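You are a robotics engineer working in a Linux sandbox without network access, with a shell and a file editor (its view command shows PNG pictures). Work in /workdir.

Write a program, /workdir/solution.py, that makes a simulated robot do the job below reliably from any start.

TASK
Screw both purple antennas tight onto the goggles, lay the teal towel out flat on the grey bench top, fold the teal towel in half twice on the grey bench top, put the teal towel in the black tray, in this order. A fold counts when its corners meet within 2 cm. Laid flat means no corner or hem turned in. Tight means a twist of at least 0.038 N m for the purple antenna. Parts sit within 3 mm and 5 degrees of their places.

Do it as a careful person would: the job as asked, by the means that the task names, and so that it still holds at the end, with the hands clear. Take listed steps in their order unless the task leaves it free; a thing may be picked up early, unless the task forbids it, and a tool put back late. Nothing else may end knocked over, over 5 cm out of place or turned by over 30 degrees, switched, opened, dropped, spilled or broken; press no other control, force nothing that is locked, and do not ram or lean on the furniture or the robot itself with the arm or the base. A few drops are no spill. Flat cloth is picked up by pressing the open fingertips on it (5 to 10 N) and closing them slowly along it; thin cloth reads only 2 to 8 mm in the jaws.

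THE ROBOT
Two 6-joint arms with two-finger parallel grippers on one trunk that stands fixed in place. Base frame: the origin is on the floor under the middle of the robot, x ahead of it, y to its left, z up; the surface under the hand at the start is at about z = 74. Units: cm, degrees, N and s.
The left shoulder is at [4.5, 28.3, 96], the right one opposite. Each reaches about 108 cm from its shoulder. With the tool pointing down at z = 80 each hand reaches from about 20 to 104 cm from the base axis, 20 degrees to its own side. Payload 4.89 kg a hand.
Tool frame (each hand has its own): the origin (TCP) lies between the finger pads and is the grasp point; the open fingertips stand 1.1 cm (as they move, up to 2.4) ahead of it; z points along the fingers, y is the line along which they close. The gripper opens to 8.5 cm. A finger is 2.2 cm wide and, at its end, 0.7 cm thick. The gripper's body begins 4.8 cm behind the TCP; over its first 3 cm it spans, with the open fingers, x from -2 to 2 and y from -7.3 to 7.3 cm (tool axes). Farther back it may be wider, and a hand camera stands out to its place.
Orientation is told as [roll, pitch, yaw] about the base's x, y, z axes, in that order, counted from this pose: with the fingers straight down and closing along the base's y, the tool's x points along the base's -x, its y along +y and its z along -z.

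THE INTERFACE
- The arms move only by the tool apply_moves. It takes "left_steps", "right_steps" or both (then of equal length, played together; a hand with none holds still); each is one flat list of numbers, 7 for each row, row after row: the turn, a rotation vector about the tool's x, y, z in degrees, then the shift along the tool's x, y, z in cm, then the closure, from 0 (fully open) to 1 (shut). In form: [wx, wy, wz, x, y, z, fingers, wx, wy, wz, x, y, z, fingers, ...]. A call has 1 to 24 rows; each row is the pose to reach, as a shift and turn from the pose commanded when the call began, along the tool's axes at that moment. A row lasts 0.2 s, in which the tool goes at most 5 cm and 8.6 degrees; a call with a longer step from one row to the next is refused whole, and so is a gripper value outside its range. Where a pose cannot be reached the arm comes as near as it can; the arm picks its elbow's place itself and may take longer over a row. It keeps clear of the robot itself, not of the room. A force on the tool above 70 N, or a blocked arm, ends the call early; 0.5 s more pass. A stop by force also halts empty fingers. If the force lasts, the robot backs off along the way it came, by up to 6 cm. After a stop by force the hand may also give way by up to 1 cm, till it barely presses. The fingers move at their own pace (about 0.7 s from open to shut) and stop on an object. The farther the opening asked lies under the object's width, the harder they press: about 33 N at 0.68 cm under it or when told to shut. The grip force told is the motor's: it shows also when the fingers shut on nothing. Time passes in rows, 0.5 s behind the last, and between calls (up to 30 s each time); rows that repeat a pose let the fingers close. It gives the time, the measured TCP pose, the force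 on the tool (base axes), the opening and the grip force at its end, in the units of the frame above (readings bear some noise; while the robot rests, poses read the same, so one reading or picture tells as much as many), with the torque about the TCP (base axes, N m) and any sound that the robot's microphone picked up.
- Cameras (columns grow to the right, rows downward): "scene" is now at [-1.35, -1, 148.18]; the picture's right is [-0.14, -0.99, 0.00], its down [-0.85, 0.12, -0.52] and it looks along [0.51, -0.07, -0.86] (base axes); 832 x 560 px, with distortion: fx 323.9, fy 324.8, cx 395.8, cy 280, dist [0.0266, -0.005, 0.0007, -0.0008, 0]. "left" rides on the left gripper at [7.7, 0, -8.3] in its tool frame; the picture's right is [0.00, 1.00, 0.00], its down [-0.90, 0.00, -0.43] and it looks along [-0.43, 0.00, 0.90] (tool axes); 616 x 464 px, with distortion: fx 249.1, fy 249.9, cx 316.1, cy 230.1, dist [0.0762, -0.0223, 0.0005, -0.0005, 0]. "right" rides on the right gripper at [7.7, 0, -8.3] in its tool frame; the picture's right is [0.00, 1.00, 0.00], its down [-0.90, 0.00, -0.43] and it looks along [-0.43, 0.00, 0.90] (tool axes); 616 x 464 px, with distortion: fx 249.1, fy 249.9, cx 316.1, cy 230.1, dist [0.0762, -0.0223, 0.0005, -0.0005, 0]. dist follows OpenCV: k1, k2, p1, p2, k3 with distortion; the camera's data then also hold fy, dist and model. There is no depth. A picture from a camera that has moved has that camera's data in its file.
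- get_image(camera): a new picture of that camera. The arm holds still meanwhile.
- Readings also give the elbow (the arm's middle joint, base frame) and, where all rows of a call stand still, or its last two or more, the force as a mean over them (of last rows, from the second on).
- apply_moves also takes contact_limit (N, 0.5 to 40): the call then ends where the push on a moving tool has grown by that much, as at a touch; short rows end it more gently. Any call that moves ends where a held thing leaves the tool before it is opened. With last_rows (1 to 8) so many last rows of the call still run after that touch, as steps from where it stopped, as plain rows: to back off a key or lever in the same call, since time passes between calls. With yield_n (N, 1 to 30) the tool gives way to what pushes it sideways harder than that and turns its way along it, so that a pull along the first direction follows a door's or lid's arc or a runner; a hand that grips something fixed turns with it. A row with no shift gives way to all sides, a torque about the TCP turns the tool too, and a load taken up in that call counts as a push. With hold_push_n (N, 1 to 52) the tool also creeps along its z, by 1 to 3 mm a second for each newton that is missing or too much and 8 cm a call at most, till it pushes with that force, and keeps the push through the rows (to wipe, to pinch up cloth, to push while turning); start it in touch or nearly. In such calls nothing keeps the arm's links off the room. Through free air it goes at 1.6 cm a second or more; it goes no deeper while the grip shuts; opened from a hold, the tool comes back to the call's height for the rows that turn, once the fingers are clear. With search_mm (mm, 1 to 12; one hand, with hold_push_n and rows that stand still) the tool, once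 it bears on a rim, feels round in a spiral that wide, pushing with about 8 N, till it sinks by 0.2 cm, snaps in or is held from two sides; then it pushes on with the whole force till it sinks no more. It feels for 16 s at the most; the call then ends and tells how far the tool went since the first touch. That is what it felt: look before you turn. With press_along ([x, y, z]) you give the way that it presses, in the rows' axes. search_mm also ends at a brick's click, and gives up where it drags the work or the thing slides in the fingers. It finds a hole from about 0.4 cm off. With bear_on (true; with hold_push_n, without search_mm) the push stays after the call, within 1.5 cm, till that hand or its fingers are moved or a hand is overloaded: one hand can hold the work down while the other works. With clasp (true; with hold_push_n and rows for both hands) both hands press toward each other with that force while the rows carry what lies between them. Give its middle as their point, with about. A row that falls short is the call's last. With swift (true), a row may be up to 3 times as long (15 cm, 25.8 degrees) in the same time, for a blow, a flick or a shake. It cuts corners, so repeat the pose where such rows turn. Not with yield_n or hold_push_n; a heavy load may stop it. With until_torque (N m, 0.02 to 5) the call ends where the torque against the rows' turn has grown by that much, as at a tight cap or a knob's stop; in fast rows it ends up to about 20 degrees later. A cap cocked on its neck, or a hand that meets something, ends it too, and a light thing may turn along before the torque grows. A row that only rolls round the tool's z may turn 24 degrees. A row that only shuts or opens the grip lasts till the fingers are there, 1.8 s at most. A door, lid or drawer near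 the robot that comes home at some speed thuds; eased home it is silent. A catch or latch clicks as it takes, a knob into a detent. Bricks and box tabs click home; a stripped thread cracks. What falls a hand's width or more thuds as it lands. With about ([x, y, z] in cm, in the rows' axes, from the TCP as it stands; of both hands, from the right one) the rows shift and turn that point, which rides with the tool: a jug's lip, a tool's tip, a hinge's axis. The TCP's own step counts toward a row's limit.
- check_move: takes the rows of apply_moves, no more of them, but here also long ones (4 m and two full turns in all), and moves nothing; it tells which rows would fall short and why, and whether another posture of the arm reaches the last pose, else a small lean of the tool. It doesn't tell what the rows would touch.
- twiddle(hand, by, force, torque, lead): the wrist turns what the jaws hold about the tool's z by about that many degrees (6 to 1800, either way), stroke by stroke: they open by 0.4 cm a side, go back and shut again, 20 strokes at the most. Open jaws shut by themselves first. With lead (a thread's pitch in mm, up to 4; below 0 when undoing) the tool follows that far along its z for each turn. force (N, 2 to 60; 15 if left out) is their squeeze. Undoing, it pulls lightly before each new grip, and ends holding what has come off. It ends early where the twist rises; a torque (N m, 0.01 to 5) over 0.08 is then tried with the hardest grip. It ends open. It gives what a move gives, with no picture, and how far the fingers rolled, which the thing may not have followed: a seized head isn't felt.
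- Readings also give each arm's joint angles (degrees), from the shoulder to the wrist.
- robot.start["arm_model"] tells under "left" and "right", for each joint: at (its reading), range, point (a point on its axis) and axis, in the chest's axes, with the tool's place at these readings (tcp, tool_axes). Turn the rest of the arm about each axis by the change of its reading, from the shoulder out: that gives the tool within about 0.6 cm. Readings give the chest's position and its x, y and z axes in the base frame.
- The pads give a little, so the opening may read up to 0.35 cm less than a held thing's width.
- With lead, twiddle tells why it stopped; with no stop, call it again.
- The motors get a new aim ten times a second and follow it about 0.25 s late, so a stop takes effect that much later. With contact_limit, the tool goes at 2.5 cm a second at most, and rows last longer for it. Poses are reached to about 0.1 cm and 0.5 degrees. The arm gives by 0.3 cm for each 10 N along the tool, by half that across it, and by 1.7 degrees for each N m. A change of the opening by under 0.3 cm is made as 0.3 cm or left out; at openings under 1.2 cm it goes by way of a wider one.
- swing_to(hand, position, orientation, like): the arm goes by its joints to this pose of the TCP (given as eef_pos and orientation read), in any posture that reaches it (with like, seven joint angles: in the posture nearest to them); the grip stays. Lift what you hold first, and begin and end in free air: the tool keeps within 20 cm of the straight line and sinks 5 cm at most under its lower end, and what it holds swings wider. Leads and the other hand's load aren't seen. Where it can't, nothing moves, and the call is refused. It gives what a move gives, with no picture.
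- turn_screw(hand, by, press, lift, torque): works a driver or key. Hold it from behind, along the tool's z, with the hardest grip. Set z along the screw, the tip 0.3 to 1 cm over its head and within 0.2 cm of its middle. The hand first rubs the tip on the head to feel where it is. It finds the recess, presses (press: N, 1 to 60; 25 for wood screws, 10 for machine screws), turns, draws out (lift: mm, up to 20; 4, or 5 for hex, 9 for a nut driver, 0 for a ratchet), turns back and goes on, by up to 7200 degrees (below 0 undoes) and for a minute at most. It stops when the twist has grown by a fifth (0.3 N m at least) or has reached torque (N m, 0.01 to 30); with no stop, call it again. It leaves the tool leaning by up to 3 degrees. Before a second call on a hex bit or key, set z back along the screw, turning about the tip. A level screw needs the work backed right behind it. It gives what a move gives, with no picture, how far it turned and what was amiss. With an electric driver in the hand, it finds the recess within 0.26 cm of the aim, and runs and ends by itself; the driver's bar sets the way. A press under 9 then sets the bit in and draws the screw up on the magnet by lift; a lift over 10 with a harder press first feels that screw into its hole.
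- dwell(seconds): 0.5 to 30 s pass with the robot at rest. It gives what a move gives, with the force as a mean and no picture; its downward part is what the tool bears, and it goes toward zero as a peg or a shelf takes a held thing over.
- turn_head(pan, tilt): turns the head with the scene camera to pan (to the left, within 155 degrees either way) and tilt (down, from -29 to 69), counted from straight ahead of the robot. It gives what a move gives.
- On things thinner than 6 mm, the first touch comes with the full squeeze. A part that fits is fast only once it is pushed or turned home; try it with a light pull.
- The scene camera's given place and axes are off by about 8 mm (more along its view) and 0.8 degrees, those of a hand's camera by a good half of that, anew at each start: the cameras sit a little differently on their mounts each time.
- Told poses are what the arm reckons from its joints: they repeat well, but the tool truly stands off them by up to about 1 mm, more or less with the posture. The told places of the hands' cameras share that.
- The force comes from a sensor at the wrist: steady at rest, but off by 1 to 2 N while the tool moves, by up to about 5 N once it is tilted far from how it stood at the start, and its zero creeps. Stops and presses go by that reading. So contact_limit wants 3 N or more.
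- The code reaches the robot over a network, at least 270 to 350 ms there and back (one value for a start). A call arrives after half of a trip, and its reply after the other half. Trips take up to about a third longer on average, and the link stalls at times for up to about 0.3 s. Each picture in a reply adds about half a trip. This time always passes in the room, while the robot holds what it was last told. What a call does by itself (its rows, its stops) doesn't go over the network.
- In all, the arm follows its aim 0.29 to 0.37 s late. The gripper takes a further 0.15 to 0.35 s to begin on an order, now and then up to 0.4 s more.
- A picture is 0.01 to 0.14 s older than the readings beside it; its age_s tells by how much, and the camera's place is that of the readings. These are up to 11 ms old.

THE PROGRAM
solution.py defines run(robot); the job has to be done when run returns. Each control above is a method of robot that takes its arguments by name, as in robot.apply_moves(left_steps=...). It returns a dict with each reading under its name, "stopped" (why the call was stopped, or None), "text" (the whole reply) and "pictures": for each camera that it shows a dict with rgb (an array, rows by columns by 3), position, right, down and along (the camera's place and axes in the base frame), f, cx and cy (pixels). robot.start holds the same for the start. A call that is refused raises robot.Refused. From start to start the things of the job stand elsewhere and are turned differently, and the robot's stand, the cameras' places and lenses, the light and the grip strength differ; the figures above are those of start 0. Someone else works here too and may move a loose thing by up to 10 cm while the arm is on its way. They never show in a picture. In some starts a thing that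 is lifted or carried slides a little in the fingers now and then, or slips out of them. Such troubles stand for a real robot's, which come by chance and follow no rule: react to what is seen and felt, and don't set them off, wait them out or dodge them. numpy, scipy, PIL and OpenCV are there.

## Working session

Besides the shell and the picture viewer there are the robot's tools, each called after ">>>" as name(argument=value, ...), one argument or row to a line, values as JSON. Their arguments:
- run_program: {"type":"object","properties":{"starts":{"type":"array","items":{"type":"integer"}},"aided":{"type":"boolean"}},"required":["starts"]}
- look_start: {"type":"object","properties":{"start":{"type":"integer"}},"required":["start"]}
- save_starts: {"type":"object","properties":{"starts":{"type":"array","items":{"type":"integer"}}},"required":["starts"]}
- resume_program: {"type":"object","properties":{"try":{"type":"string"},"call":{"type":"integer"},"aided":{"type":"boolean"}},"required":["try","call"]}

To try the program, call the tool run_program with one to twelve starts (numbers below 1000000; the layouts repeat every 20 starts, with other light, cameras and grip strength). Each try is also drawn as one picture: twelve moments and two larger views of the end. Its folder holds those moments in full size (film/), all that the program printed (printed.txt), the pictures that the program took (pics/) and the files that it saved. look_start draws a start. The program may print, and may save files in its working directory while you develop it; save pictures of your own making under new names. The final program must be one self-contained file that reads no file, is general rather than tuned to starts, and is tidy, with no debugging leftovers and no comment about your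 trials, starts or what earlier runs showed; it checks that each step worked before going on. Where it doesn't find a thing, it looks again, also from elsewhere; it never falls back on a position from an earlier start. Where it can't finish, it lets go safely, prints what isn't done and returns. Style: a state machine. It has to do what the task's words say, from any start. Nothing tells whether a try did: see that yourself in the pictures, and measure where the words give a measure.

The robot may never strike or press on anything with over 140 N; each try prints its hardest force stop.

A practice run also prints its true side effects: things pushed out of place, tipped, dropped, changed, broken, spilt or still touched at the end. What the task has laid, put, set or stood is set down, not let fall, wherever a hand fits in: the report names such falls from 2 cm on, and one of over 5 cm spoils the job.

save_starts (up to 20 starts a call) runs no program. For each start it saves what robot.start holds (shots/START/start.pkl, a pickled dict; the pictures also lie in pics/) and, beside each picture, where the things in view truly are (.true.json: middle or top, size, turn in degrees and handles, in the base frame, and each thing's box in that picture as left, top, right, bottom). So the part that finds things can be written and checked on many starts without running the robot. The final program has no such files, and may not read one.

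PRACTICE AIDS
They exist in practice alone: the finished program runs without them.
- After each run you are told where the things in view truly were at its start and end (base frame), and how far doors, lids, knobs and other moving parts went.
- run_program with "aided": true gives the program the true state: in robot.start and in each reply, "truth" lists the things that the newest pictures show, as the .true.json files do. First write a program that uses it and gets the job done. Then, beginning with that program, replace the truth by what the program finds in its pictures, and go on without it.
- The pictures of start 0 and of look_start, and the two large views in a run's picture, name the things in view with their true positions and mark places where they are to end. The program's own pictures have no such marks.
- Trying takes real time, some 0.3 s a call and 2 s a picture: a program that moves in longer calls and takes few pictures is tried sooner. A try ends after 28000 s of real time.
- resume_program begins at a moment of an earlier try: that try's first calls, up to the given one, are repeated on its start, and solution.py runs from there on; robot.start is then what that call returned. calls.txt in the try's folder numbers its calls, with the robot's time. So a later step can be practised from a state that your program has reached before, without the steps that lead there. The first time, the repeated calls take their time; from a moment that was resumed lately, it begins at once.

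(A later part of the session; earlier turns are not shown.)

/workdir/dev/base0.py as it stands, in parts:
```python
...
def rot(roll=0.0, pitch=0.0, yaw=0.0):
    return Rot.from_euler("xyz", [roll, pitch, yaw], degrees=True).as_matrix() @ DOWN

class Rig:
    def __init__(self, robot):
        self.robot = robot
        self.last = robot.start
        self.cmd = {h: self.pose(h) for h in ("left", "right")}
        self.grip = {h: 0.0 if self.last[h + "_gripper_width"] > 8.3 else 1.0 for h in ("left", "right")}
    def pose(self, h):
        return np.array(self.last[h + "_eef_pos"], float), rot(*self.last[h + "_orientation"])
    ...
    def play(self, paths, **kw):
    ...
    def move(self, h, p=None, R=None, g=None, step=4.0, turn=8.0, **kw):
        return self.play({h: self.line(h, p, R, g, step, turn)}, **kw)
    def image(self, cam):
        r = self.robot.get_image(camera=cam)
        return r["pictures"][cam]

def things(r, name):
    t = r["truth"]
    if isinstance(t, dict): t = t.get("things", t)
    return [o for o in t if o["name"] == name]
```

>>> run_program(
  starts=[0],
  aided=true,
)

```text
start 0: the program ran to its end; ended at 17 s after 14 calls; force stops 0; side effects: none; picture: runs/002_start0/film.png
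truly, at the start (base frame, cm): video goggles middle [31.5, -10.3, 76.6], turned 123.0 degrees; purple antenna middle [56.8, -22.8, 74.8], turned 45.0 degrees; purple antenna middle [51.7, -28.4, 74.8], turned 152.0 degrees; teal towel middle [47.5, 4.2, 76.1], its own corners [[45.8, 6.1, 74.3], [38.9, -5.5, 74.7], [64.9, 5.4, 74.3], [40.1, 15.3, 75.2]], 32% lying open; grey bench top top [54.9, 26.0, 74.0], turned -90.0 degrees; black tray top [38.9, -41.8, 74.4], turned -90.0 degrees; antenna holder middle [48.9, -19.0, 74.9], turned -90.0 degrees; black tray middle [38.9, -41.8, 75.7], turned -90.0 degrees
truly, at the end (base frame, cm): video goggles middle [31.5, -10.3, 76.6], turned 123.0 degrees; purple antenna middle [56.8, -22.8, 74.8], turned 45.0 degrees; purple antenna middle [51.7, -28.4, 74.8], turned 152.0 degrees; teal towel middle [47.5, 4.2, 76.1], its own corners [[45.8, 6.1, 74.3], [38.9, -5.5, 74.7], [64.9, 5.4, 74.3], [40.1, 15.3, 75.2]], 32% lying open; grey bench top top [54.9, 26.0, 74.0], turned -90.0 degrees; black tray top [38.9, -41.8, 74.4], turned -90.0 degrees; antenna holder middle [48.9, -19.0, 74.9], turned -90.0 degrees; black tray middle [38.9, -41.8, 75.7], turned -90.0 degrees
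Refused', 'start']
1.2093162536621094 t: 2.0
left_eef_pos: [50.8, 23.65, 109.95]
left_orientation: [0.0, 0.0, 0.0]
left_ft_force: [0.1, 0.0, -0.7]
left_torque: [0.01, 0.03, 0.0]
left_gripper_width: 8.52
left_grasp_force: 0.0
left_joint angles: [6.2, -3.3, 0.0, 99.5, 96.3, 90.0, 6.2]
left_elbow: [3.5, 41.59, 138.41]
right_eef_pos: [56.77, -22.84, 86.83]
right_orientation: [0.0, 0.2, 0.0]
right_ft_force: [0.2, 0.3, 0.9]
right_torque: [-0.02, 0.03, -0.01]
right_gripper_width: 8.52
right_grasp_force: 0.1
right_joint angles: [6.4, 17.6, 0.0, 112.9, 130.3, 90.0, 6.4]
right_elbow: [18.69, -39.91, 136.5]
right joints allow a turn about the tool's z of: [160.0, -180.0]
chest position: [-0.02, 0.0, 96.0]
chest axes: [[1.0, 0.0, 0.0001], [0.0, 1.0, 0.0], [-0.0001, 0.0, 1.0]]
head pan, tilt: [-7.9, 59.0] ['stopped', 'text', 't', 'left_eef_pos', 'left_orientation', 'left_ft_force', 'left_torque', 'left_gripper_width', 'left_grasp_force', 'left_joint angles', 'left_elbow', 'right_eef_pos', 'right_orientation', 'right_ft_force', 'right_torque', 'right_gripper_width', 'right_grasp_force', 'right_joint angles', 'right_elbow', "right joints allow a turn about the tool's z of", 'chest position', 'chest axes', 'head pan, tilt', 'truth', 'pictures'] dict_keys([])
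0.7836925983428955 taken ['stopped', 'text', 'taken', 'truth', 'pictures'] dict_keys(['right'])
[{'name': 'video goggles', 'centre': [31.5, -10.3, 76.6], 'size': [17.2, 11.9, 5.2], 'yaw': 123.0, 'tilt': 0, 'foot_top_z': [74.0, 79.2]}, {'name': 'purple antenna', 'centre': [56.8, -22.8, 74.8], 'size': [1.7, 1.6, 4.6], 'yaw': 45.0, 'tilt': 87, 'foot_top_z': [73.9, 75.7]}, {'name': 'purple antenna', 'centre': [51.7, -28.4, 74.8], 'size': [1.7, 1.6, 4.6], 'yaw': 152.0, 'tilt': 87, 'foot_top_z': [73.9, 75.7]}, {'name': 'teal towel', 'centre': [47.5, 4.2, 76.1], 'corners': [[38.9, -5.5, 74.7], [56.9, -2.2, 74.3], [64.9, 5.4, 74.3], [40.1, 15.3, 75.2]], 'top_z': 81.2, 'own_corners': [[45.8, 6.1, 74.3], [38.9, -5.5, 74.7], [64.9, 5.4, 74.3], [40.1, 15.3, 75.2]], 'lies_open': 0.32}, {'name': 'grey bench top', 'top': [54.9, 26.0, 74.0], 'size': [164.4, 68.4], 'yaw': -90.0}, {'name': 'black tray', 'top': [38.9, -41.8, 74.4], 'size': [21.0, 28.0], 'yaw': -90.0}, {'name': 'antenna holder', 'centre': [48.9, -19.0, 74.9], 'size': [11.0, 4.0, 1.8], 'yaw': -90.0, 'tilt': 0, 'foot_top_z': [74.0, 75.8]}, {'name': 'black tray', 'centre': [38.9, -41.8, 75.7], 'size': [22.0, 29.0, 3.5], 'yaw': -90.0, 'tilt': 0, 'foot_top_z': [74.0, 77.5]}]
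```

```bash
cd /workdir; ls -R runs/002_start0; cat runs/002_start0/calls.txt | cut -c1-200; head -c 1500 runs/002_start0/printed.txt | tail -c 300; cd runs/002_start0/pics; python3 -c "
import cv2,glob,numpy as np
fs=sorted(glob.glob('*right.png'))[1:]
ims=[cv2.imread(f) for f in fs]
print(fs)
while len(ims)%2: ims.append(ims[0]*0)
cv2.imwrite('/workdir/v/a.png',np.vstack([np.hstack(ims[i:i+2]) for i in range(0,len(ims),2)]))
"
```

```text
runs/002_start0:
calls.txt
film
film.png
pics
printed.txt
solution.py

runs/002_start0/film:
00_0s.png
01_0s.png
02_6s.png
03_6s.png
04_6s.png
05_6s.png
06_12s.png
07_12s.png
08_12s.png
09_12s.png
10_17s.png
11_17s.png

runs/002_start0/pics:
000_left.json
000_left.png
000_right.json
000_right.png
000_scene.json
000_scene.png
002_right.json
002_right.png
004_right.json
004_right.png
007_right.json
007_right.png
010_right.json
010_right.png
013_right.json
013_right.png
015_right.json
015_right.png
1 2.0 s apply_moves
2 2.3 s get_image
3 4.0 s apply_moves
4 4.4 s get_image
5 6.0 s apply_moves
6 6.3 s get_image
7 7.8 s apply_moves
8 9.7 s apply_moves
9 10.1 s get_image
10 11.6 s apply_moves
11 11.9 s get_image
12 13.8 s apply_moves
13 14.2 s get_image
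14 16.5 s apply_moves
.0
left_eef_pos: [50.8, 23.65, 109.95]
left_orientation: [0.0, 0.0, 0.0]
left_ft_force: [0.1, 0.0, -0.7]
left_torque: [0.01, 0.03, 0.0]
left_gripper_width: 8.52
left_grasp_force: 0.0
left_joint angles: [6.2, -3.3, 0.0, 99.5, 96.3, 90.0, 6.2]
left_elbow: [3.5, 41.59, 138.41]
right_eef_pos: [56.77, -2['002_right.png', '004_right.png', '007_right.png', '010_right.png', '013_right.png', '015_right.png']
```

View /workdir/v/a.png

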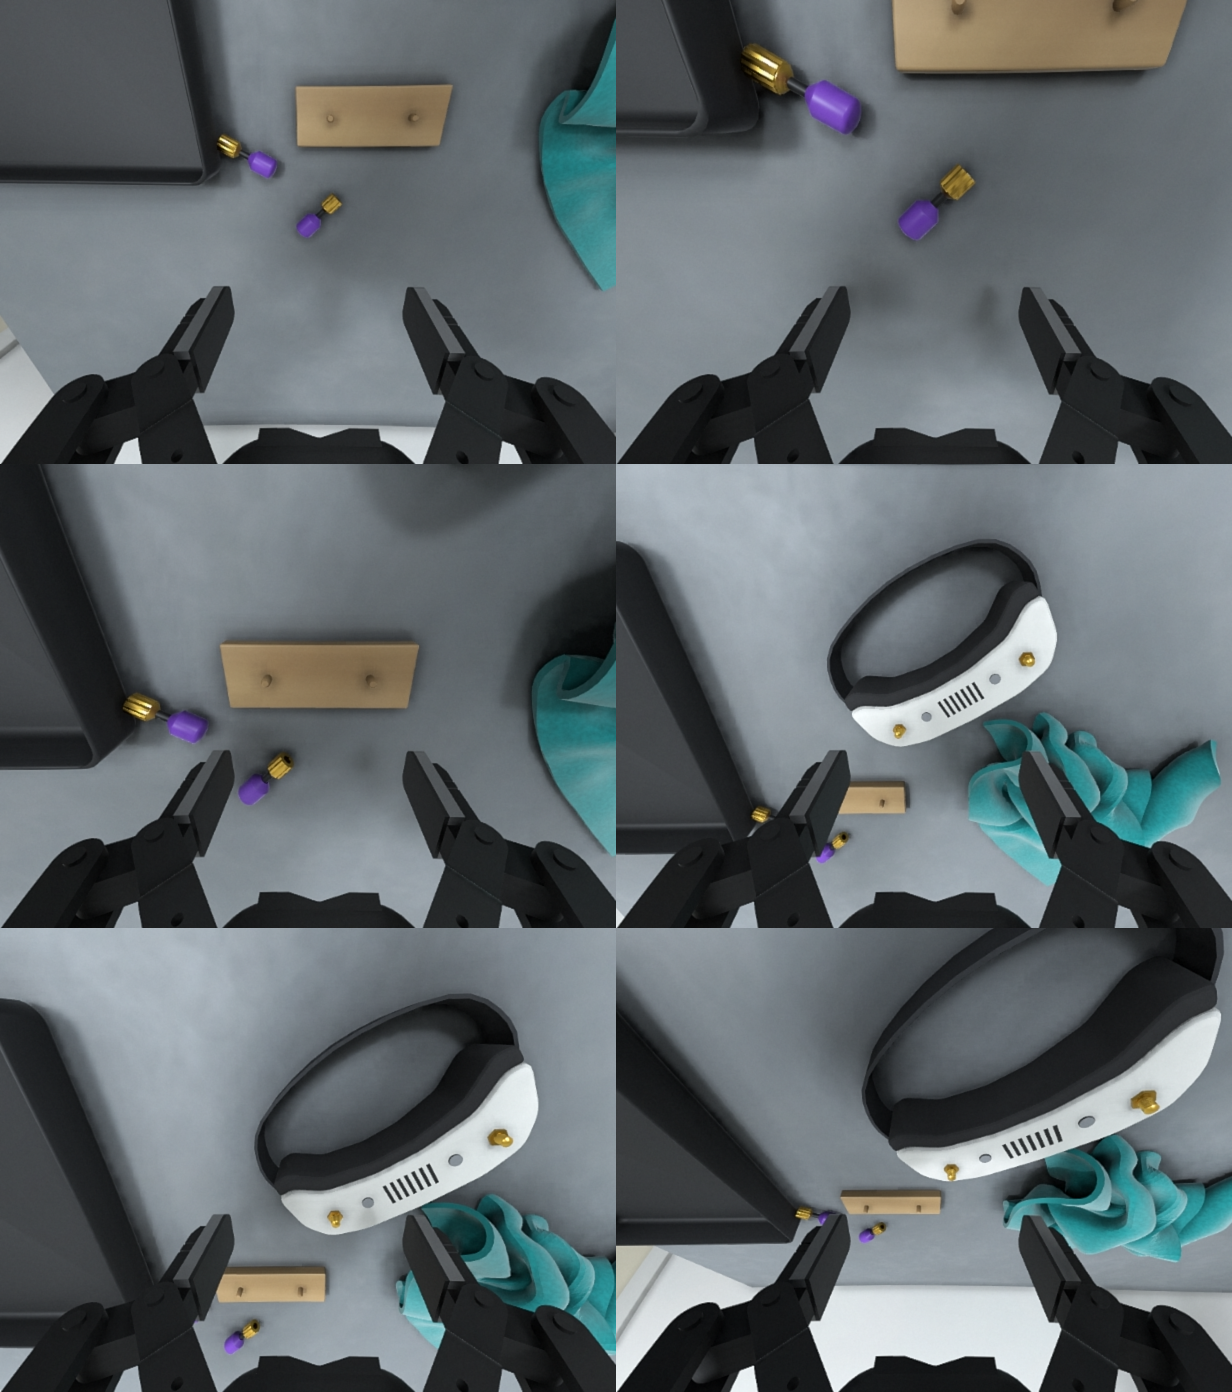

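```bash
cd /workdir/runs/002_start0/pics; python3 -c "
import cv2,glob,numpy as np
def c(f,x,y,w=50):
    return cv2.resize(cv2.imread(f)[y-w:y+w,x-w:x+w],(450,450),interpolation=cv2.INTER_CUBIC)
ims=[c('004_right.png',320,203),c('004_right.png',185,90,70),c('007_right.png',266,315,40),c('007_right.png',370,218,30),c('015_right.png',530,175,30),c('015_right.png',335,243,25)]
cv2.imwrite('/workdir/v/a.png',np.vstack([np.hstack(ims[i:i+3]) for i in range(0,len(ims),3)]))
"; cat 004_right.json; cat 007_right.json
```

```text
{"position": [53.13, -22.87, 87.17], "right": [-0.0009, 1.0, 0.0017], "down": [0.9032, -0.0, 0.4293], "along": [0.4293, 0.0019, -0.9032], "f": 249.1, "cx": 316.1, "cy": 230.1, "fy": 249.9, "dist": [0.0762, -0.0223, 0.0005, -0.0005, 0], "model": "radial", "age_s": 0.012}{"position": [44.24, -19.05, 88.24], "right": [-0.0005, 1.0, 0.0017], "down": [0.9029, -0.0003, 0.4298], "along": [0.4298, 0.0016, -0.9029], "f": 249.1, "cx": 316.1, "cy": 230.1, "fy": 249.9, "dist": [0.0762, -0.0223, 0.0005, -0.0005, 0], "model": "radial", "age_s": 0.042}
```

View /workdir/v/a.png

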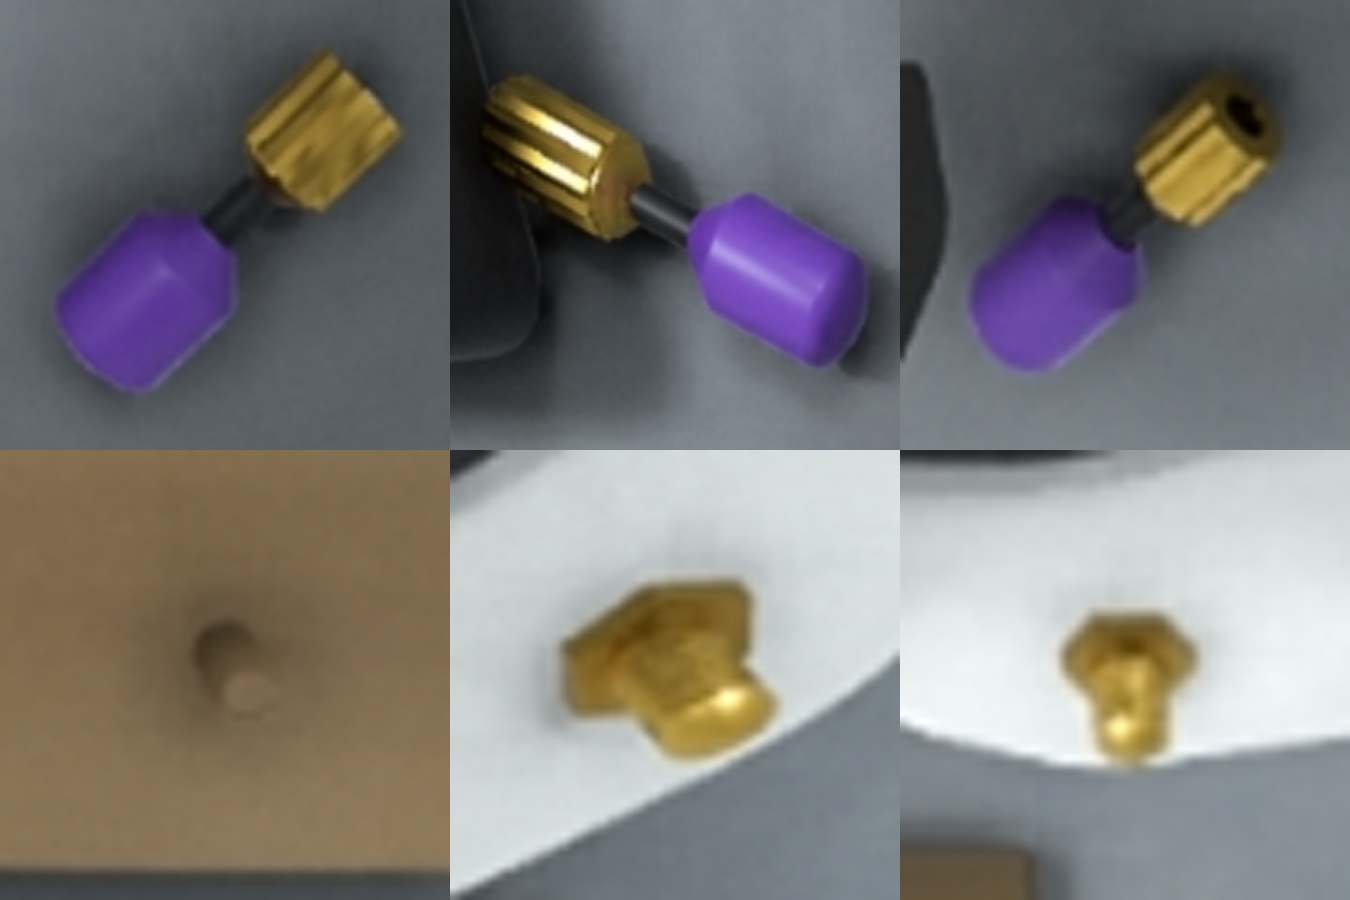

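```bash
cd /workdir; cat >> dev/base0.py <<'EOF'

def rays(pic, px):
    K = np.array([[pic["f"], 0, pic["cx"]], [0, pic["fy"], pic["cy"]], [0, 0, 1]])
    n = cv2.undistortPoints(np.array(px, float).reshape(-1, 1, 2), K, np.array(pic["dist"], float)).reshape(-1, 2)
    return n[:, :1] * pic["right"] + n[:, 1:] * pic["down"] + pic["along"]
def on_plane(pic, px, z):
    d = rays(pic, px)
    return pic["position"] + d * ((z - pic["position"][2]) / d[:, 2:3])
def blobs(pic, kind):
    hsv = cv2.cvtColor(pic["rgb"], cv2.COLOR_RGB2HSV)
    h, s, v = [hsv[..., i].astype(int) for i in range(3)]
    m = {"purple": (h > 122) & (h < 150) & (s > 80) & (v > 40), "gold": (h > 12) & (h < 32) & (s > 120) & (v > 40)}[kind]
    m = cv2.morphologyEx(m.astype(np.uint8), cv2.MORPH_CLOSE, np.ones((5, 5), np.uint8))
    n, lab, st, c = cv2.connectedComponentsWithStats(m)
    return [c[i] for i in range(1, n) if st[i, 4] > 25]
def locate(g, h, kind, near, z):
    pic = g.image(h)
    P = on_plane(pic, blobs(pic, kind), z)
    return P[np.argmin(np.linalg.norm(P[:, :2] - near[:2], axis=1))]
def brief(r, h):
    return "t %.1f pos %s ori %s F %s T %s w %.2f gf %.1f stopped %s" % (r["t"], r[h + "_eef_pos"], r[h + "_orientation"], r[h + "_ft_force"], r[h + "_torque"], r[h + "_gripper_width"], r[h + "_grasp_force"], r["stopped"])
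def extra(r):
    return [l for l in r["text"].split("\n") if not l.startswith(("left_", "right_", "chest", "head", "t:", "right joints", "left joints"))]
def closure(w): return 1 - w / 8.5
EOF
cat > dev/e2.py <<'EOF'
def run(robot):
    g = Rig(robot); H = "right"
    s = robot.start
    ant = things(s, "purple antenna")[0]; gog = things(s, "video goggles")[0]
    for c in (0.2, 0.4, 0.6, 0.7, 0.8, 0.9, 1.0, 0.6):
        r = g.move(H, g=c); print(c, brief(r, H))
    az = np.radians(ant["yaw"] - 90); a = np.array([np.cos(az), np.sin(az), 0])
    cap = np.array(ant["centre"]) + 1.3 * a
    th = np.radians(45)
    z = -a * np.sin(th) + np.array([0, 0, -np.cos(th)])
    x = -a * np.cos(th) + np.array([0, 0, np.sin(th)])
    R = np.column_stack([x, np.cross(z, x), z])
    low = np.array([-1.1, 0, 2.4])
    p = np.array([cap[0], cap[1], 74.15]) - R @ low
    g.move(H, p + [0, 0, 15], R)
    g.move(H, p + [0, 0, 2], R); g.image(H)
    r = g.move(H, p + [0, 0, -0.8], R, step=0.3, contact_limit=3); print("touch", p, brief(r, H), extra(r))
    r = g.move(H, g.pose(H)[0] + [0, 0, 0.25], R); print(brief(r, H))
    r = g.move(H, g=1.0); print(brief(r, H)); g.image(H)
    pg = g.pose(H)[0]
    r = g.move(H, pg + [0, 0, 10]); print(brief(r, H), things(r, "purple antenna")); g.image(H)
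    a3 = a * np.cos(np.radians(3)) + np.array([0, 0, np.sin(np.radians(3))])
    at = R.T @ a3
    capt = R.T @ (np.array([cap[0], cap[1], 74.8]) - pg)
    turn = Rot.align_vectors([[0, 0, 1]], [a3])[0].as_matrix()
    R2 = turn @ R
    spot = np.array([68.0, -18, 74 + 3.6])
    p2 = spot - R2 @ capt
    r = g.move(H, p2 + [0, 0, 10], R2); print(brief(r, H), things(r, "purple antenna"))
    r = g.move(H, p2 + [0, 0, 1.2], R2); print(brief(r, H)); g.image(H); g.image("scene")
    r = g.move(H, p2 + [0, 0, -0.8], R2, step=0.2, contact_limit=3); print("touch", p2, brief(r, H), extra(r), things(r, "purple antenna"))
    r = g.play({H: [(g.cmd[H][0], g.cmd[H][1], c) for c in (0.8, 0.76, 0.72, 0.66, 0.6, 0.5)]}); print(brief(r, H)); g.image(H)
    r = g.move(H, g.cmd[H][0] + [0, 0, 8]); print(brief(r, H), things(r, "purple antenna"))
    r = g.move(H, spot + [0, 0, 6], rot(0, 0, -90), g=0.0)
    A = locate(g, H, "purple", spot, 77.6)
    r = g.move(H, spot + [0, 0, 6], rot(0, 0, 0)); r = g.move(H, spot + [0, 0, 6], rot(0, 0, 90), turn=20)
    B = locate(g, H, "purple", spot, 77.6)
    print(A, B, (A + B) / 2, things(r, "purple antenna"))
    c = (A + B) / 2
    g.move(H, [c[0], c[1], 82], rot(0, 0, 0), g=0.6)
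    g.move(H, [c[0], c[1], 76.6 + 2.4], step=1.5)
    r = g.play({H: [(g.cmd[H][0], g.cmd[H][1], c) for c in (0.7, 0.75, 0.8, 0.85, 1, 1)]}); print(brief(r, H), things(r, "purple antenna")); g.image(H)
    r = g.move(H, g.cmd[H][0] + [0, 0, 12]); print(brief(r, H), things(r, "purple antenna")); g.image(H)
    yaw = np.radians(gog["yaw"]); u = np.array([np.cos(yaw), np.sin(yaw), 0]); v = np.array([u[1], -u[0], 0])
    st = np.array(gog["centre"]) + 5 * u + 3.5 * v
    r = g.move(H, [st[0], st[1], 88], rot(0, 0, -90))
    A = locate(g, H, "gold", st, 79)
    r = g.move(H, None, rot(0, 0, 0), turn=20); r = g.move(H, None, rot(0, 0, 90), turn=20)
    B = locate(g, H, "gold", st, 79)
    print(st, A, B, (A + B) / 2)
EOF
cat dev/base0.py dev/e2.py > solution.py; cat > dev/mont.py <<'EOF'
import cv2,glob,numpy as np,sys,os
# usage: mont.py out cols scale files...
out,cols,sc=sys.argv[1],int(sys.argv[2]),float(sys.argv[3])
ims=[]
for f in sys.argv[4:]:
    im=cv2.imread(f); im=cv2.resize(im,(int(616*sc),int(464*sc)),interpolation=cv2.INTER_AREA)
    cv2.putText(im,os.path.basename(f)[:-4],(3,14),0,0.5,(0,255,255),1); ims.append(im)
while len(ims)%cols: ims.append(ims[0]*0)
cv2.imwrite(out,np.vstack([np.hstack(ims[i:i+cols]) for i in range(0,len(ims),cols)]))
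EOF
```

```text
(no output)
```

>>> run_program(
  starts=[0],
  aided=true,
)

```text
start 0: the program ran to its end; ended at 65 s after 41 calls; force stops 0; side effects: goggle antenna0 is still touched; picture: runs/003_start0/film.png
truly, at the start (base frame, cm): video goggles middle [31.5, -10.3, 76.6], turned 123.0 degrees; purple antenna middle [56.8, -22.8, 74.8], turned 45.0 degrees; purple antenna middle [51.7, -28.4, 74.8], turned 152.0 degrees; teal towel middle [47.5, 4.2, 76.1], its own corners [[45.8, 6.1, 74.3], [38.9, -5.5, 74.7], [64.9, 5.4, 74.3], [40.1, 15.3, 75.2]], 32% lying open; grey bench top top [54.9, 26.0, 74.0], turned -90.0 degrees; black tray top [38.9, -41.8, 74.4], turned -90.0 degrees; antenna holder middle [48.9, -19.0, 74.9], turned -90.0 degrees; black tray middle [38.9, -41.8, 75.7], turned -90.0 degrees
truly, at the end (base frame, cm): video goggles middle [31.5, -10.3, 76.6], turned 123.0 degrees; purple antenna middle [31.7, -4.3, 85.3], turned 134.0 degrees; purple antenna middle [51.7, -28.4, 74.8], turned 152.0 degrees; teal towel middle [47.5, 4.2, 76.1], its own corners [[45.8, 6.1, 74.3], [38.9, -5.5, 74.7], [64.9, 5.4, 74.3], [40.1, 15.3, 75.2]], 32% lying open; grey bench top top [54.9, 26.0, 74.0], turned -90.0 degrees; black tray top [38.9, -41.8, 74.4], turned -90.0 degrees; antenna holder middle [48.9, -19.0, 74.9], turned -90.0 degrees; black tray middle [38.9, -41.8, 75.7], turned -90.0 degrees
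 32.7 stopped stopped in row 9 (right hand): the force on the tool changed by as much as was asked; the commanded pose now lies on the row's line, as far along as the tool got ["stopped in row 9 (right hand): the force on the tool changed by as much as was asked; the commanded pose now lies on the row's line, as far along as the tool got"] [{'name': 'purple antenna', 'centre': [68.0, -18.0, 76.3], 'size': [1.7, 1.6, 4.6], 'yaw': 44.0, 'tilt': 1, 'foot_top_z': [74.0, 78.6]}, {'name': 'purple antenna', 'centre': [51.7, -28.4, 74.8], 'size': [1.7, 1.6, 4.6], 'yaw': 152.0, 'tilt': 87, 'foot_top_z': [73.9, 75.7]}]
t 36.0 pos [66.75, -16.78, 78.62] ori [-0.2, -42.2, -45.1] F [-0.8, -0.4, -0.3] T [0.02, -0.09, 0.07] w 4.32 gf 0.1 stopped None
t 37.8 pos [66.75, -16.81, 86.59] ori [-0.1, -42.1, -45.1] F [-0.4, -0.6, -1.4] T [-0.05, -0.13, 0.05] w 4.32 gf 0.1 stopped None [{'name': 'purple antenna', 'centre': [67.9, -18.0, 76.3], 'size': [1.7, 1.6, 4.6], 'yaw': 44.0, 'tilt': 0, 'foot_top_z': [74.0, 78.6]}, {'name': 'purple antenna', 'centre': [51.7, -28.4, 74.8], 'size': [1.7, 1.6, 4.6], 'yaw': 152.0, 'tilt': 87, 'foot_top_z': [73.9, 75.7]}]
[ 68.03439973 -18.64608451  77.6       ] [ 67.80725265 -17.39342978  77.6       ] [ 67.92082619 -18.01975714  77.6       ] [{'name': 'purple antenna', 'centre': [67.9, -18.0, 76.3], 'size': [1.7, 1.6, 4.6], 'yaw': 44.0, 'tilt': 0, 'foot_top_z': [74.0, 78.6]}, {'name': 'purple antenna', 'centre': [51.7, -28.4, 74.8], 'size': [1.7, 1.6, 4.6], 'yaw': 152.0, 'tilt': 87, 'foot_top_z': [73.9, 75.7]}]
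t 54.0 pos [67.92, -18.01, 78.93] ori [-0.1, -0.1, -0.2] F [0.1, 0.2, 0.2] T [-0.01, 0.01, 0.01] w 1.68 gf 33.4 stopped None [{'name': 'purple antenna', 'centre': [67.9, -18.0, 76.3], 'size': [1.7, 1.6, 4.6], 'yaw': 44.0, 'tilt': 0, 'foot_top_z': [74.0, 78.6]}, {'name': 'purple antenna', 'centre': [51.7, -28.4, 74.8], 'size': [1.7, 1.6, 4.6], 'yaw': 152.0, 'tilt': 87, 'foot_top_z': [73.9, 75.7]}]
t 56.0 pos [67.89, -18.12, 91.0] ori [-0.1, -0.1, -0.2] F [0.2, 0.3, -0.5] T [-0.03, 0.02, 0.0] w 1.68 gf 32.8 stopped None [{'name': 'purple antenna', 'centre': [67.9, -18.1, 88.4], 'size': [1.7, 1.6, 4.6], 'yaw': 44.0, 'tilt': 0, 'foot_top_z': [86.1, 90.7]}, {'name': 'purple antenna', 'centre': [51.7, -28.4, 74.8], 'size': [1.7, 1.6, 4.6], 'yaw': 152.0, 'tilt': 87, 'foot_top_z': [73.9, 75.7]}]
[31.71215181 -4.20041054 76.6       ] [31.48930308 -4.21648296 79.        ] [31.25085385 -3.60532981 79.        ] [31.37007846 -3.91090639 79.        ]
```

```bash
cd /workdir; cut -c1-230 runs/003_start0/printed.txt | head -16; python3 dev/mont.py v/a.png 3 0.75 $(ls runs/003_start0/pics/*.png | tail -n +4)
```

```text
0.2 t 1.2 pos [50.64, -23.97, 109.59] ori [0.0, 0.1, 0.0] F [0.0, -0.2, 0.1] T [0.03, 0.0, -0.01] w 6.84 gf 0.1 stopped None
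0.4 t 2.7 pos [50.64, -23.97, 109.59] ori [0.0, 0.1, 0.0] F [-0.1, -0.1, 0.1] T [0.01, -0.02, 0.0] w 5.12 gf 0.1 stopped None
0.6 t 4.3 pos [50.64, -23.97, 109.59] ori [0.0, 0.1, 0.0] F [0.1, 0.1, 0.0] T [-0.02, 0.01, 0.0] w 3.44 gf 0.0 stopped None
0.7 t 5.6 pos [50.64, -23.97, 109.59] ori [0.0, 0.1, 0.0] F [0.1, -0.1, -0.1] T [0.02, 0.01, 0.0] w 2.52 gf 0.1 stopped None
0.8 t 7.1 pos [50.64, -23.97, 109.59] ori [0.0, 0.1, 0.0] F [-0.1, 0.1, -0.1] T [-0.02, -0.01, 0.0] w 1.73 gf 0.0 stopped None
0.9 t 8.6 pos [50.64, -23.97, 109.59] ori [0.0, 0.0, 0.0] F [-0.2, 0.2, 0.0] T [-0.04, -0.03, 0.01] w 0.89 gf 0.1 stopped None
1.0 t 10.1 pos [50.64, -23.97, 109.59] ori [0.0, 0.1, 0.0] F [-0.1, 0.1, -0.1] T [-0.01, -0.02, 0.0] w 0.00 gf 26.4 stopped None
0.6 t 11.8 pos [50.64, -23.97, 109.59] ori [0.0, 0.1, 0.0] F [0.0, -0.1, -0.3] T [0.02, 0.01, 0.01] w 3.40 gf 0.1 stopped None
touch [ 58.36923882 -24.36923882  76.62487373] t 19.4 pos [58.35, -24.35, 76.4] ori [0.0, 45.2, -44.8] F [0.5, 0.0, 1.9] T [-0.06, -0.02, 0.04] w 3.40 gf 0.0 stopped stopped in row 10 (right hand): the force on the tool changed by
t 20.5 pos [58.35, -24.38, 76.61] ori [0.4, 44.8, -45.0] F [0.1, 0.2, 0.8] T [-0.05, -0.05, -0.01] w 3.40 gf 0.1 stopped None
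t 22.2 pos [58.35, -24.37, 76.62] ori [0.4, 44.8, -45.0] F [-0.2, 0.3, 1.1] T [-0.07, -0.1, -0.01] w 1.68 gf 32.5 stopped None
t 24.2 pos [58.29, -24.37, 86.57] ori [0.3, 44.8, -45.0] F [0.7, 0.3, 0.5] T [-0.05, 0.04, 0.05] w 1.68 gf 32.6 stopped None [{'name': 'purple antenna', 'centre': [56.8, -22.8, 84.8], 'size': [1.7, 1.6, 4.6], 'yaw': 45.0, 'tilt': 
t 27.8 pos [66.74, -16.82, 88.7] ori [-0.1, -42.1, -45.1] F [-1.3, -0.8, -0.8] T [0.01, -0.19, 0.12] w 1.68 gf 32.9 stopped None [{'name': 'purple antenna', 'centre': [68.0, -18.0, 86.4], 'size': [1.7, 1.6, 4.6], 'yaw': 44.0, 'til
t 29.3 pos [66.73, -16.79, 79.84] ori [-0.1, -42.2, -45.1] F [-0.5, -0.3, -0.5] T [0.0, -0.08, 0.04] w 1.68 gf 33.0 stopped None
touch [ 66.73836421 -16.75836421  78.60018272] t 32.8 pos [66.75, -16.77, 78.62] ori [-0.2, -42.2, -45.1] F [-1.1, 0.0, 0.0] T [-0.03, -0.13, 0.07] w 1.68 gf 32.7 stopped stopped in row 9 (right hand): the force on the tool change
t 36.0 pos [66.75, -16.78, 78.62] ori [-0.2, -42.2, -45.1] F [-0.8, -0.4, -0.3] T [0.02, -0.09, 0.07] w 4.32 gf 0.1 stopped None
```

View /workdir/v/a.png

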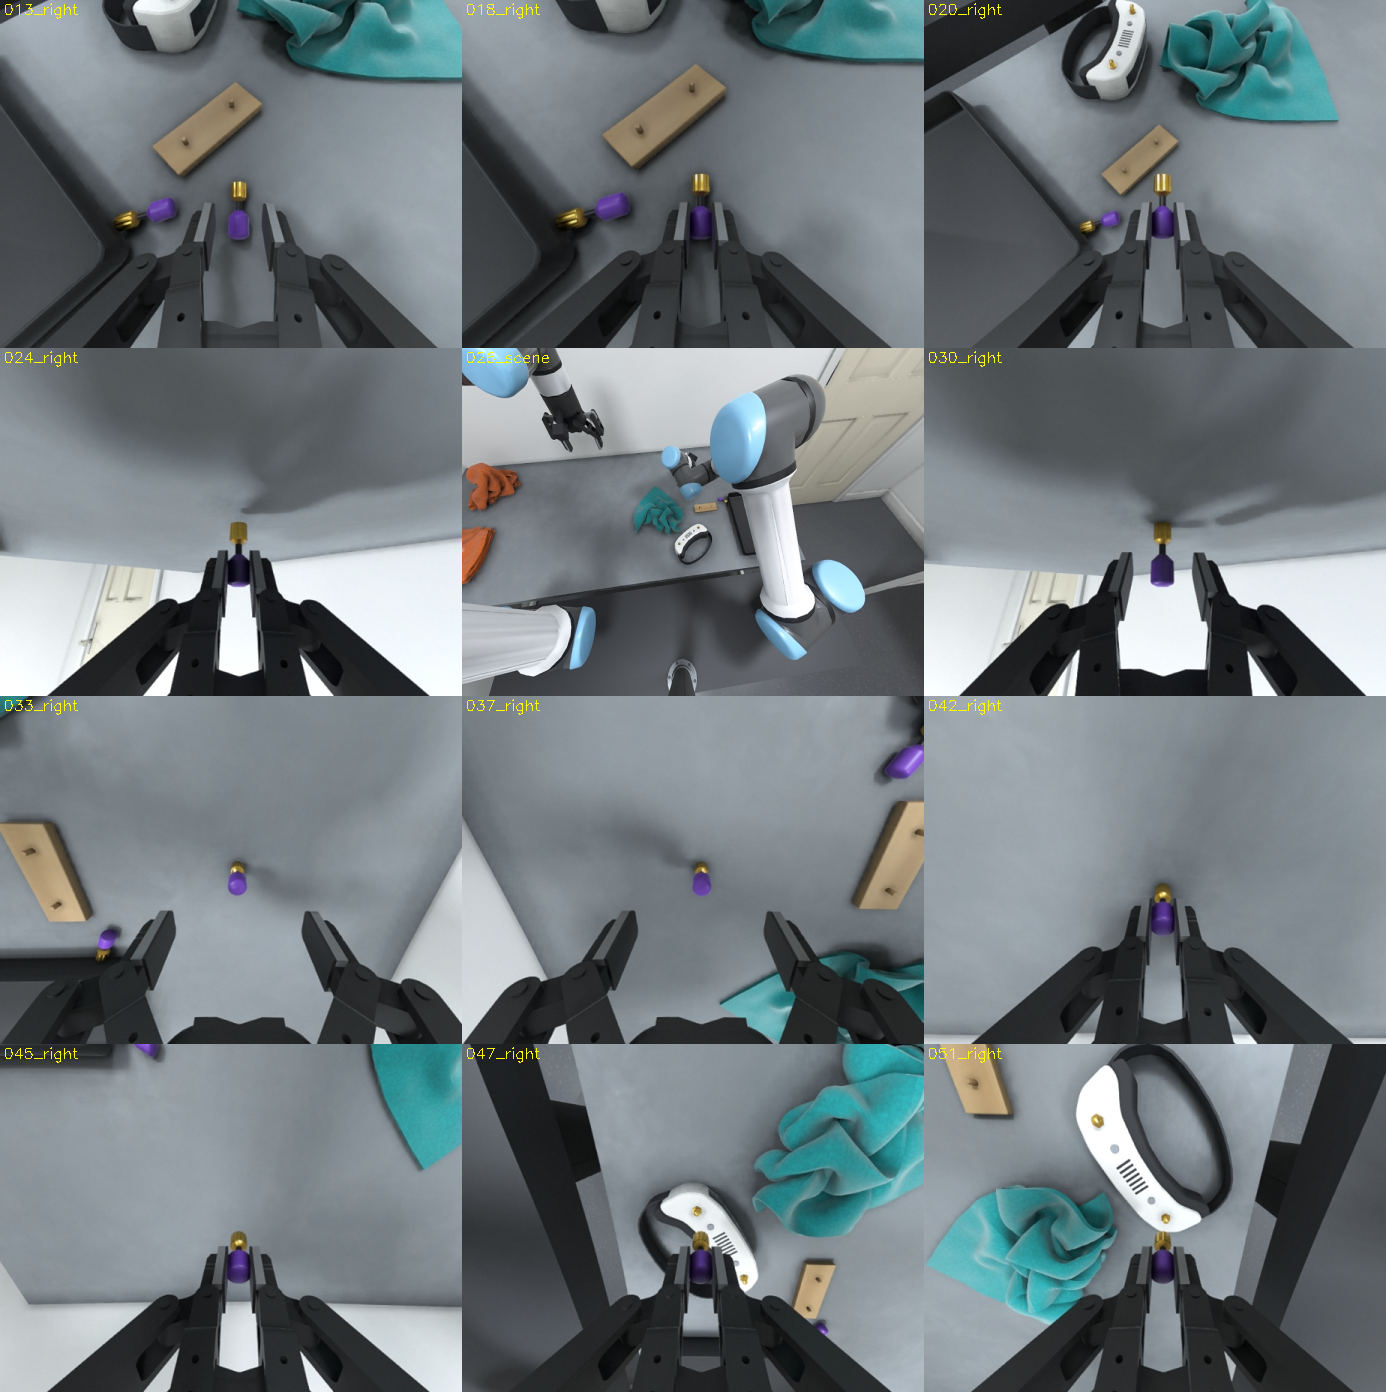

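```bash
cd /workdir; tail -3 runs/003_start0/calls.txt; cat > dev/e3.py <<'EOF'
def run(robot):
    g = Rig(robot); H = "right"
    st = np.array([31.37, -3.91])
    def show(tag, r):
        print(tag, brief(r, H)[:150], extra(r), [(o["centre"], o["yaw"], o["tilt"]) for o in things(r, "purple antenna")[:1] + things(r, "video goggles")])
    r = g.move(H, [st[0], st[1], 87], rot(0, 0, 0), g=1.0); show("above", r)
    r = g.move(H, [st[0], st[1], 85.3], rot(0, 0, 0)); show("near", r); g.image(H)
    r = g.move(H, [st[0], st[1], 82.5], step=0.2, contact_limit=3); show("touch", r); g.image(H)
    r = g.play({H: [(g.cmd[H][0], g.cmd[H][1], 1.0)] * 5}, hold_push_n=5); show("push", r); g.image(H)
    for k in range(4):
        r = robot.twiddle(hand=H, by=360, force=15, torque=0.06, lead=0.7); show("tw", r); g.image(H)
EOF
sed -i 's/r = robot.twiddle/r = g.last = robot.twiddle/' dev/e3.py
cat > dev/fix.py <<'EOF'
EOF
python3 - <<'EOF'
s=open('/workdir/dev/base0.py').read()
s=s.replace("        self.last = robot.start\n","        self.last = robot.start if 'left_eef_pos' in robot.start else robot.dwell(seconds=0.5)\n")
open('/workdir/dev/base0.py','w').write(s)
EOF
cat dev/base0.py dev/e3.py > solution.py
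```

```text
39 62.3 s apply_moves
40 64.2 s apply_moves
41 64.5 s get_image
```

>>> resume_program(
  try="003_start0",
  call=50,
  aided=true,
)

```text
refused: call: 1 to 41 in that try
```

>>> resume_program(
  try="003_start0",
  call=40,
  aided=true,
)

```text
start 0: the program ran to its end; ended at 183 s after 15 calls; force stops 0; side effects: none; picture: runs/004_start0/film.png
truly, at the start (base frame, cm): video goggles middle [31.5, -10.3, 76.6], turned 123.0 degrees; purple antenna middle [56.8, -22.8, 74.8], turned 45.0 degrees; purple antenna middle [51.7, -28.4, 74.8], turned 152.0 degrees; teal towel middle [47.5, 4.2, 76.1], its own corners [[45.8, 6.1, 74.3], [38.9, -5.5, 74.7], [64.9, 5.4, 74.3], [40.1, 15.3, 75.2]], 32% lying open; grey bench top top [54.9, 26.0, 74.0], turned -90.0 degrees; black tray top [38.9, -41.8, 74.4], turned -90.0 degrees; antenna holder middle [48.9, -19.0, 74.9], turned -90.0 degrees; black tray middle [38.9, -41.8, 75.7], turned -90.0 degrees
truly, at the end (base frame, cm): video goggles middle [30.1, -10.2, 76.6], turned 111.0 degrees; purple antenna middle [31.3, -3.9, 80.7], turned 37.0 degrees; purple antenna middle [51.7, -28.4, 74.8], turned 152.0 degrees; teal towel middle [47.5, 4.2, 76.1], its own corners [[45.8, 6.1, 74.3], [38.9, -5.5, 74.7], [64.9, 5.4, 74.3], [40.1, 15.3, 75.2]], 32% lying open; grey bench top top [54.9, 26.0, 74.0], turned -90.0 degrees; black tray top [38.9, -41.8, 74.4], turned -90.0 degrees; antenna holder middle [48.9, -19.0, 74.9], turned -90.0 degrees; black tray middle [38.9, -41.8, 75.7], turned -90.0 degrees
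above t 67.5 pos [31.41, -3.87, 86.96] ori [0.2, -0.1, 0.2] F [0.1, 0.3, 0.2] T [-0.01, 0.02, -0.01] w 1.68 gf 32.8 stopped None [] [([31.4, -3.8, 84.3], 44.0, 0), ([31.5, -10.3, 76.6], 123.0, 0)]
near t 68.7 pos [31.39, -3.89, 85.28] ori [0.2, -0.1, 0.3] F [-0.6, 0.4, 0.8] T [-0.05, -0.09, 0.02] w 1.68 gf 33.1 stopped None [] [([31.4, -3.9, 82.6], 44.0, 0), ([31.5, -10.3, 76.6], 123.0, 0)]
touch t 72.2 pos [31.44, -3.84, 83.6] ori [0.1, -0.1, 0.3] F [0.4, 0.7, 0.5] T [-0.11, 0.0, 0.01] w 1.68 gf 33.2 stopped stopped in row 11 (right hand): the ["stopped in row 11 (right hand): the force on the tool changed by as much as was asked; the commanded pose now lies on the row's line, as far along as the tool got"] [([31.4, -3.8, 81.0], 44.0, 0), ([31.5, -10.3, 76.6], 122.0, 0)]
push t 74.5 pos [31.44, -3.83, 83.6] ori [0.1, -0.1, 0.3] F [-0.4, -0.2, 3.1] T [-0.09, 0.0, 0.0] w 1.68 gf 32.8 stopped None [] [([31.4, -3.8, 80.9], 44.0, 0), ([31.5, -10.3, 76.6], 122.0, 0)]
tw t 103.5 pos [31.4, -3.89, 83.57] ori [0.0, -0.4, -0.5] F [0.2, 0.5, 0.0] T [-0.05, 0.03, -0.01] w 2.52 gf 0.0 stopped None ['fingers rolled: 360.0', 'strokes: 4'] [([31.3, -3.9, 80.9], 44.0, 0), ([31.5, -10.3, 76.6], 123.0, 0)]
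tw t 133.2 pos [31.4, -3.91, 83.51] ori [0.1, -0.5, -0.7] F [0.1, 0.2, 0.0] T [-0.02, 0.01, 0.02] w 2.52 gf 0.1 stopped None ['fingers rolled: 360.0', 'strokes: 4'] [([31.3, -3.9, 80.8], 45.0, 0), ([31.4, -10.3, 76.6], 122.0, 0)]
tw t 169.2 pos [31.33, -3.86, 83.44] ori [-0.1, -0.9, -4.5] F [-0.2, 0.1, 0.2] T [0.01, -0.05, 0.0] w 2.52 gf 0.2 stopped the twist at the wrist rose to  ['fingers rolled: 312.0', 'strokes: 5', 'stopped: the twist at the wrist rose to the torque asked for'] [([31.3, -3.9, 80.7], 42.0, 0), ([30.8, -10.3, 76.6], 117.0, 0)]
tw t 182.3 pos [31.32, -3.87, 83.45] ori [-0.1, -0.8, -8.8] F [0.4, -0.1, 0.2] T [0.03, 0.06, 0.0] w 2.52 gf 0.1 stopped the twist at the wrist rose to t ['fingers rolled: 1.0', 'strokes: 2', 'stopped: the twist at the wrist rose to the torque asked for'] [([31.3, -3.9, 80.7], 37.0, 0), ([30.1, -10.2, 76.6], 111.0, 0)]
```

```bash
cd /workdir; cat runs/004_start0/calls.txt | tail -18; cat > dev/e4.py <<'EOF'
def run(robot):
    g = Rig(robot); H = "right"
    def show(tag, r, h=H):
        print(tag, brief(r, h)[:110], extra(r), [(o["centre"], o["yaw"]) for o in things(r, "purple antenna")[:1] + things(r, "video goggles")])
    g.grip[H] = 0.7
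    r = g.last = robot.dwell(seconds=3); show("zero", r)
    r = g.move(H, g=1.0); show("grip", r)
    r = g.last = robot.dwell(seconds=3); show("zero", r)
    p, R = g.cmd[H]
    for k in range(1, 6):
        r = g.move(H, p, R @ Rot.from_euler("z", k * 0.7, degrees=True).as_matrix()); show("turn", r)
        r = g.last = robot.dwell(seconds=2); show("  dwell", r)
    r = g.move(H, g=0.7)
    go = things(r, "video goggles")[0]
    g.image("scene")
    yaw = np.radians(go["yaw"]); u = np.array([np.cos(yaw), np.sin(yaw), 0]); v = np.array([u[1], -u[0], 0])
    g.image(H)
EOF
cat dev/base0.py dev/e4.py > solution.py; python3 dev/mont.py v/a.png 3 0.75 $(ls runs/004_start0/pics/*right.png | tail -n 6)
```

```text
38 60.1 s get_image
39 62.3 s apply_moves
40 64.2 s apply_moves
41 67.5 s apply_moves
42 68.7 s apply_moves
43 69.0 s get_image
44 72.2 s apply_moves
45 72.5 s get_image
46 74.5 s apply_moves
47 74.8 s get_image
48 103.5 s twiddle
49 103.8 s get_image
50 133.2 s twiddle
51 133.5 s get_image
52 169.2 s twiddle
53 169.5 s get_image
54 182.3 s twiddle
55 182.7 s get_image
```

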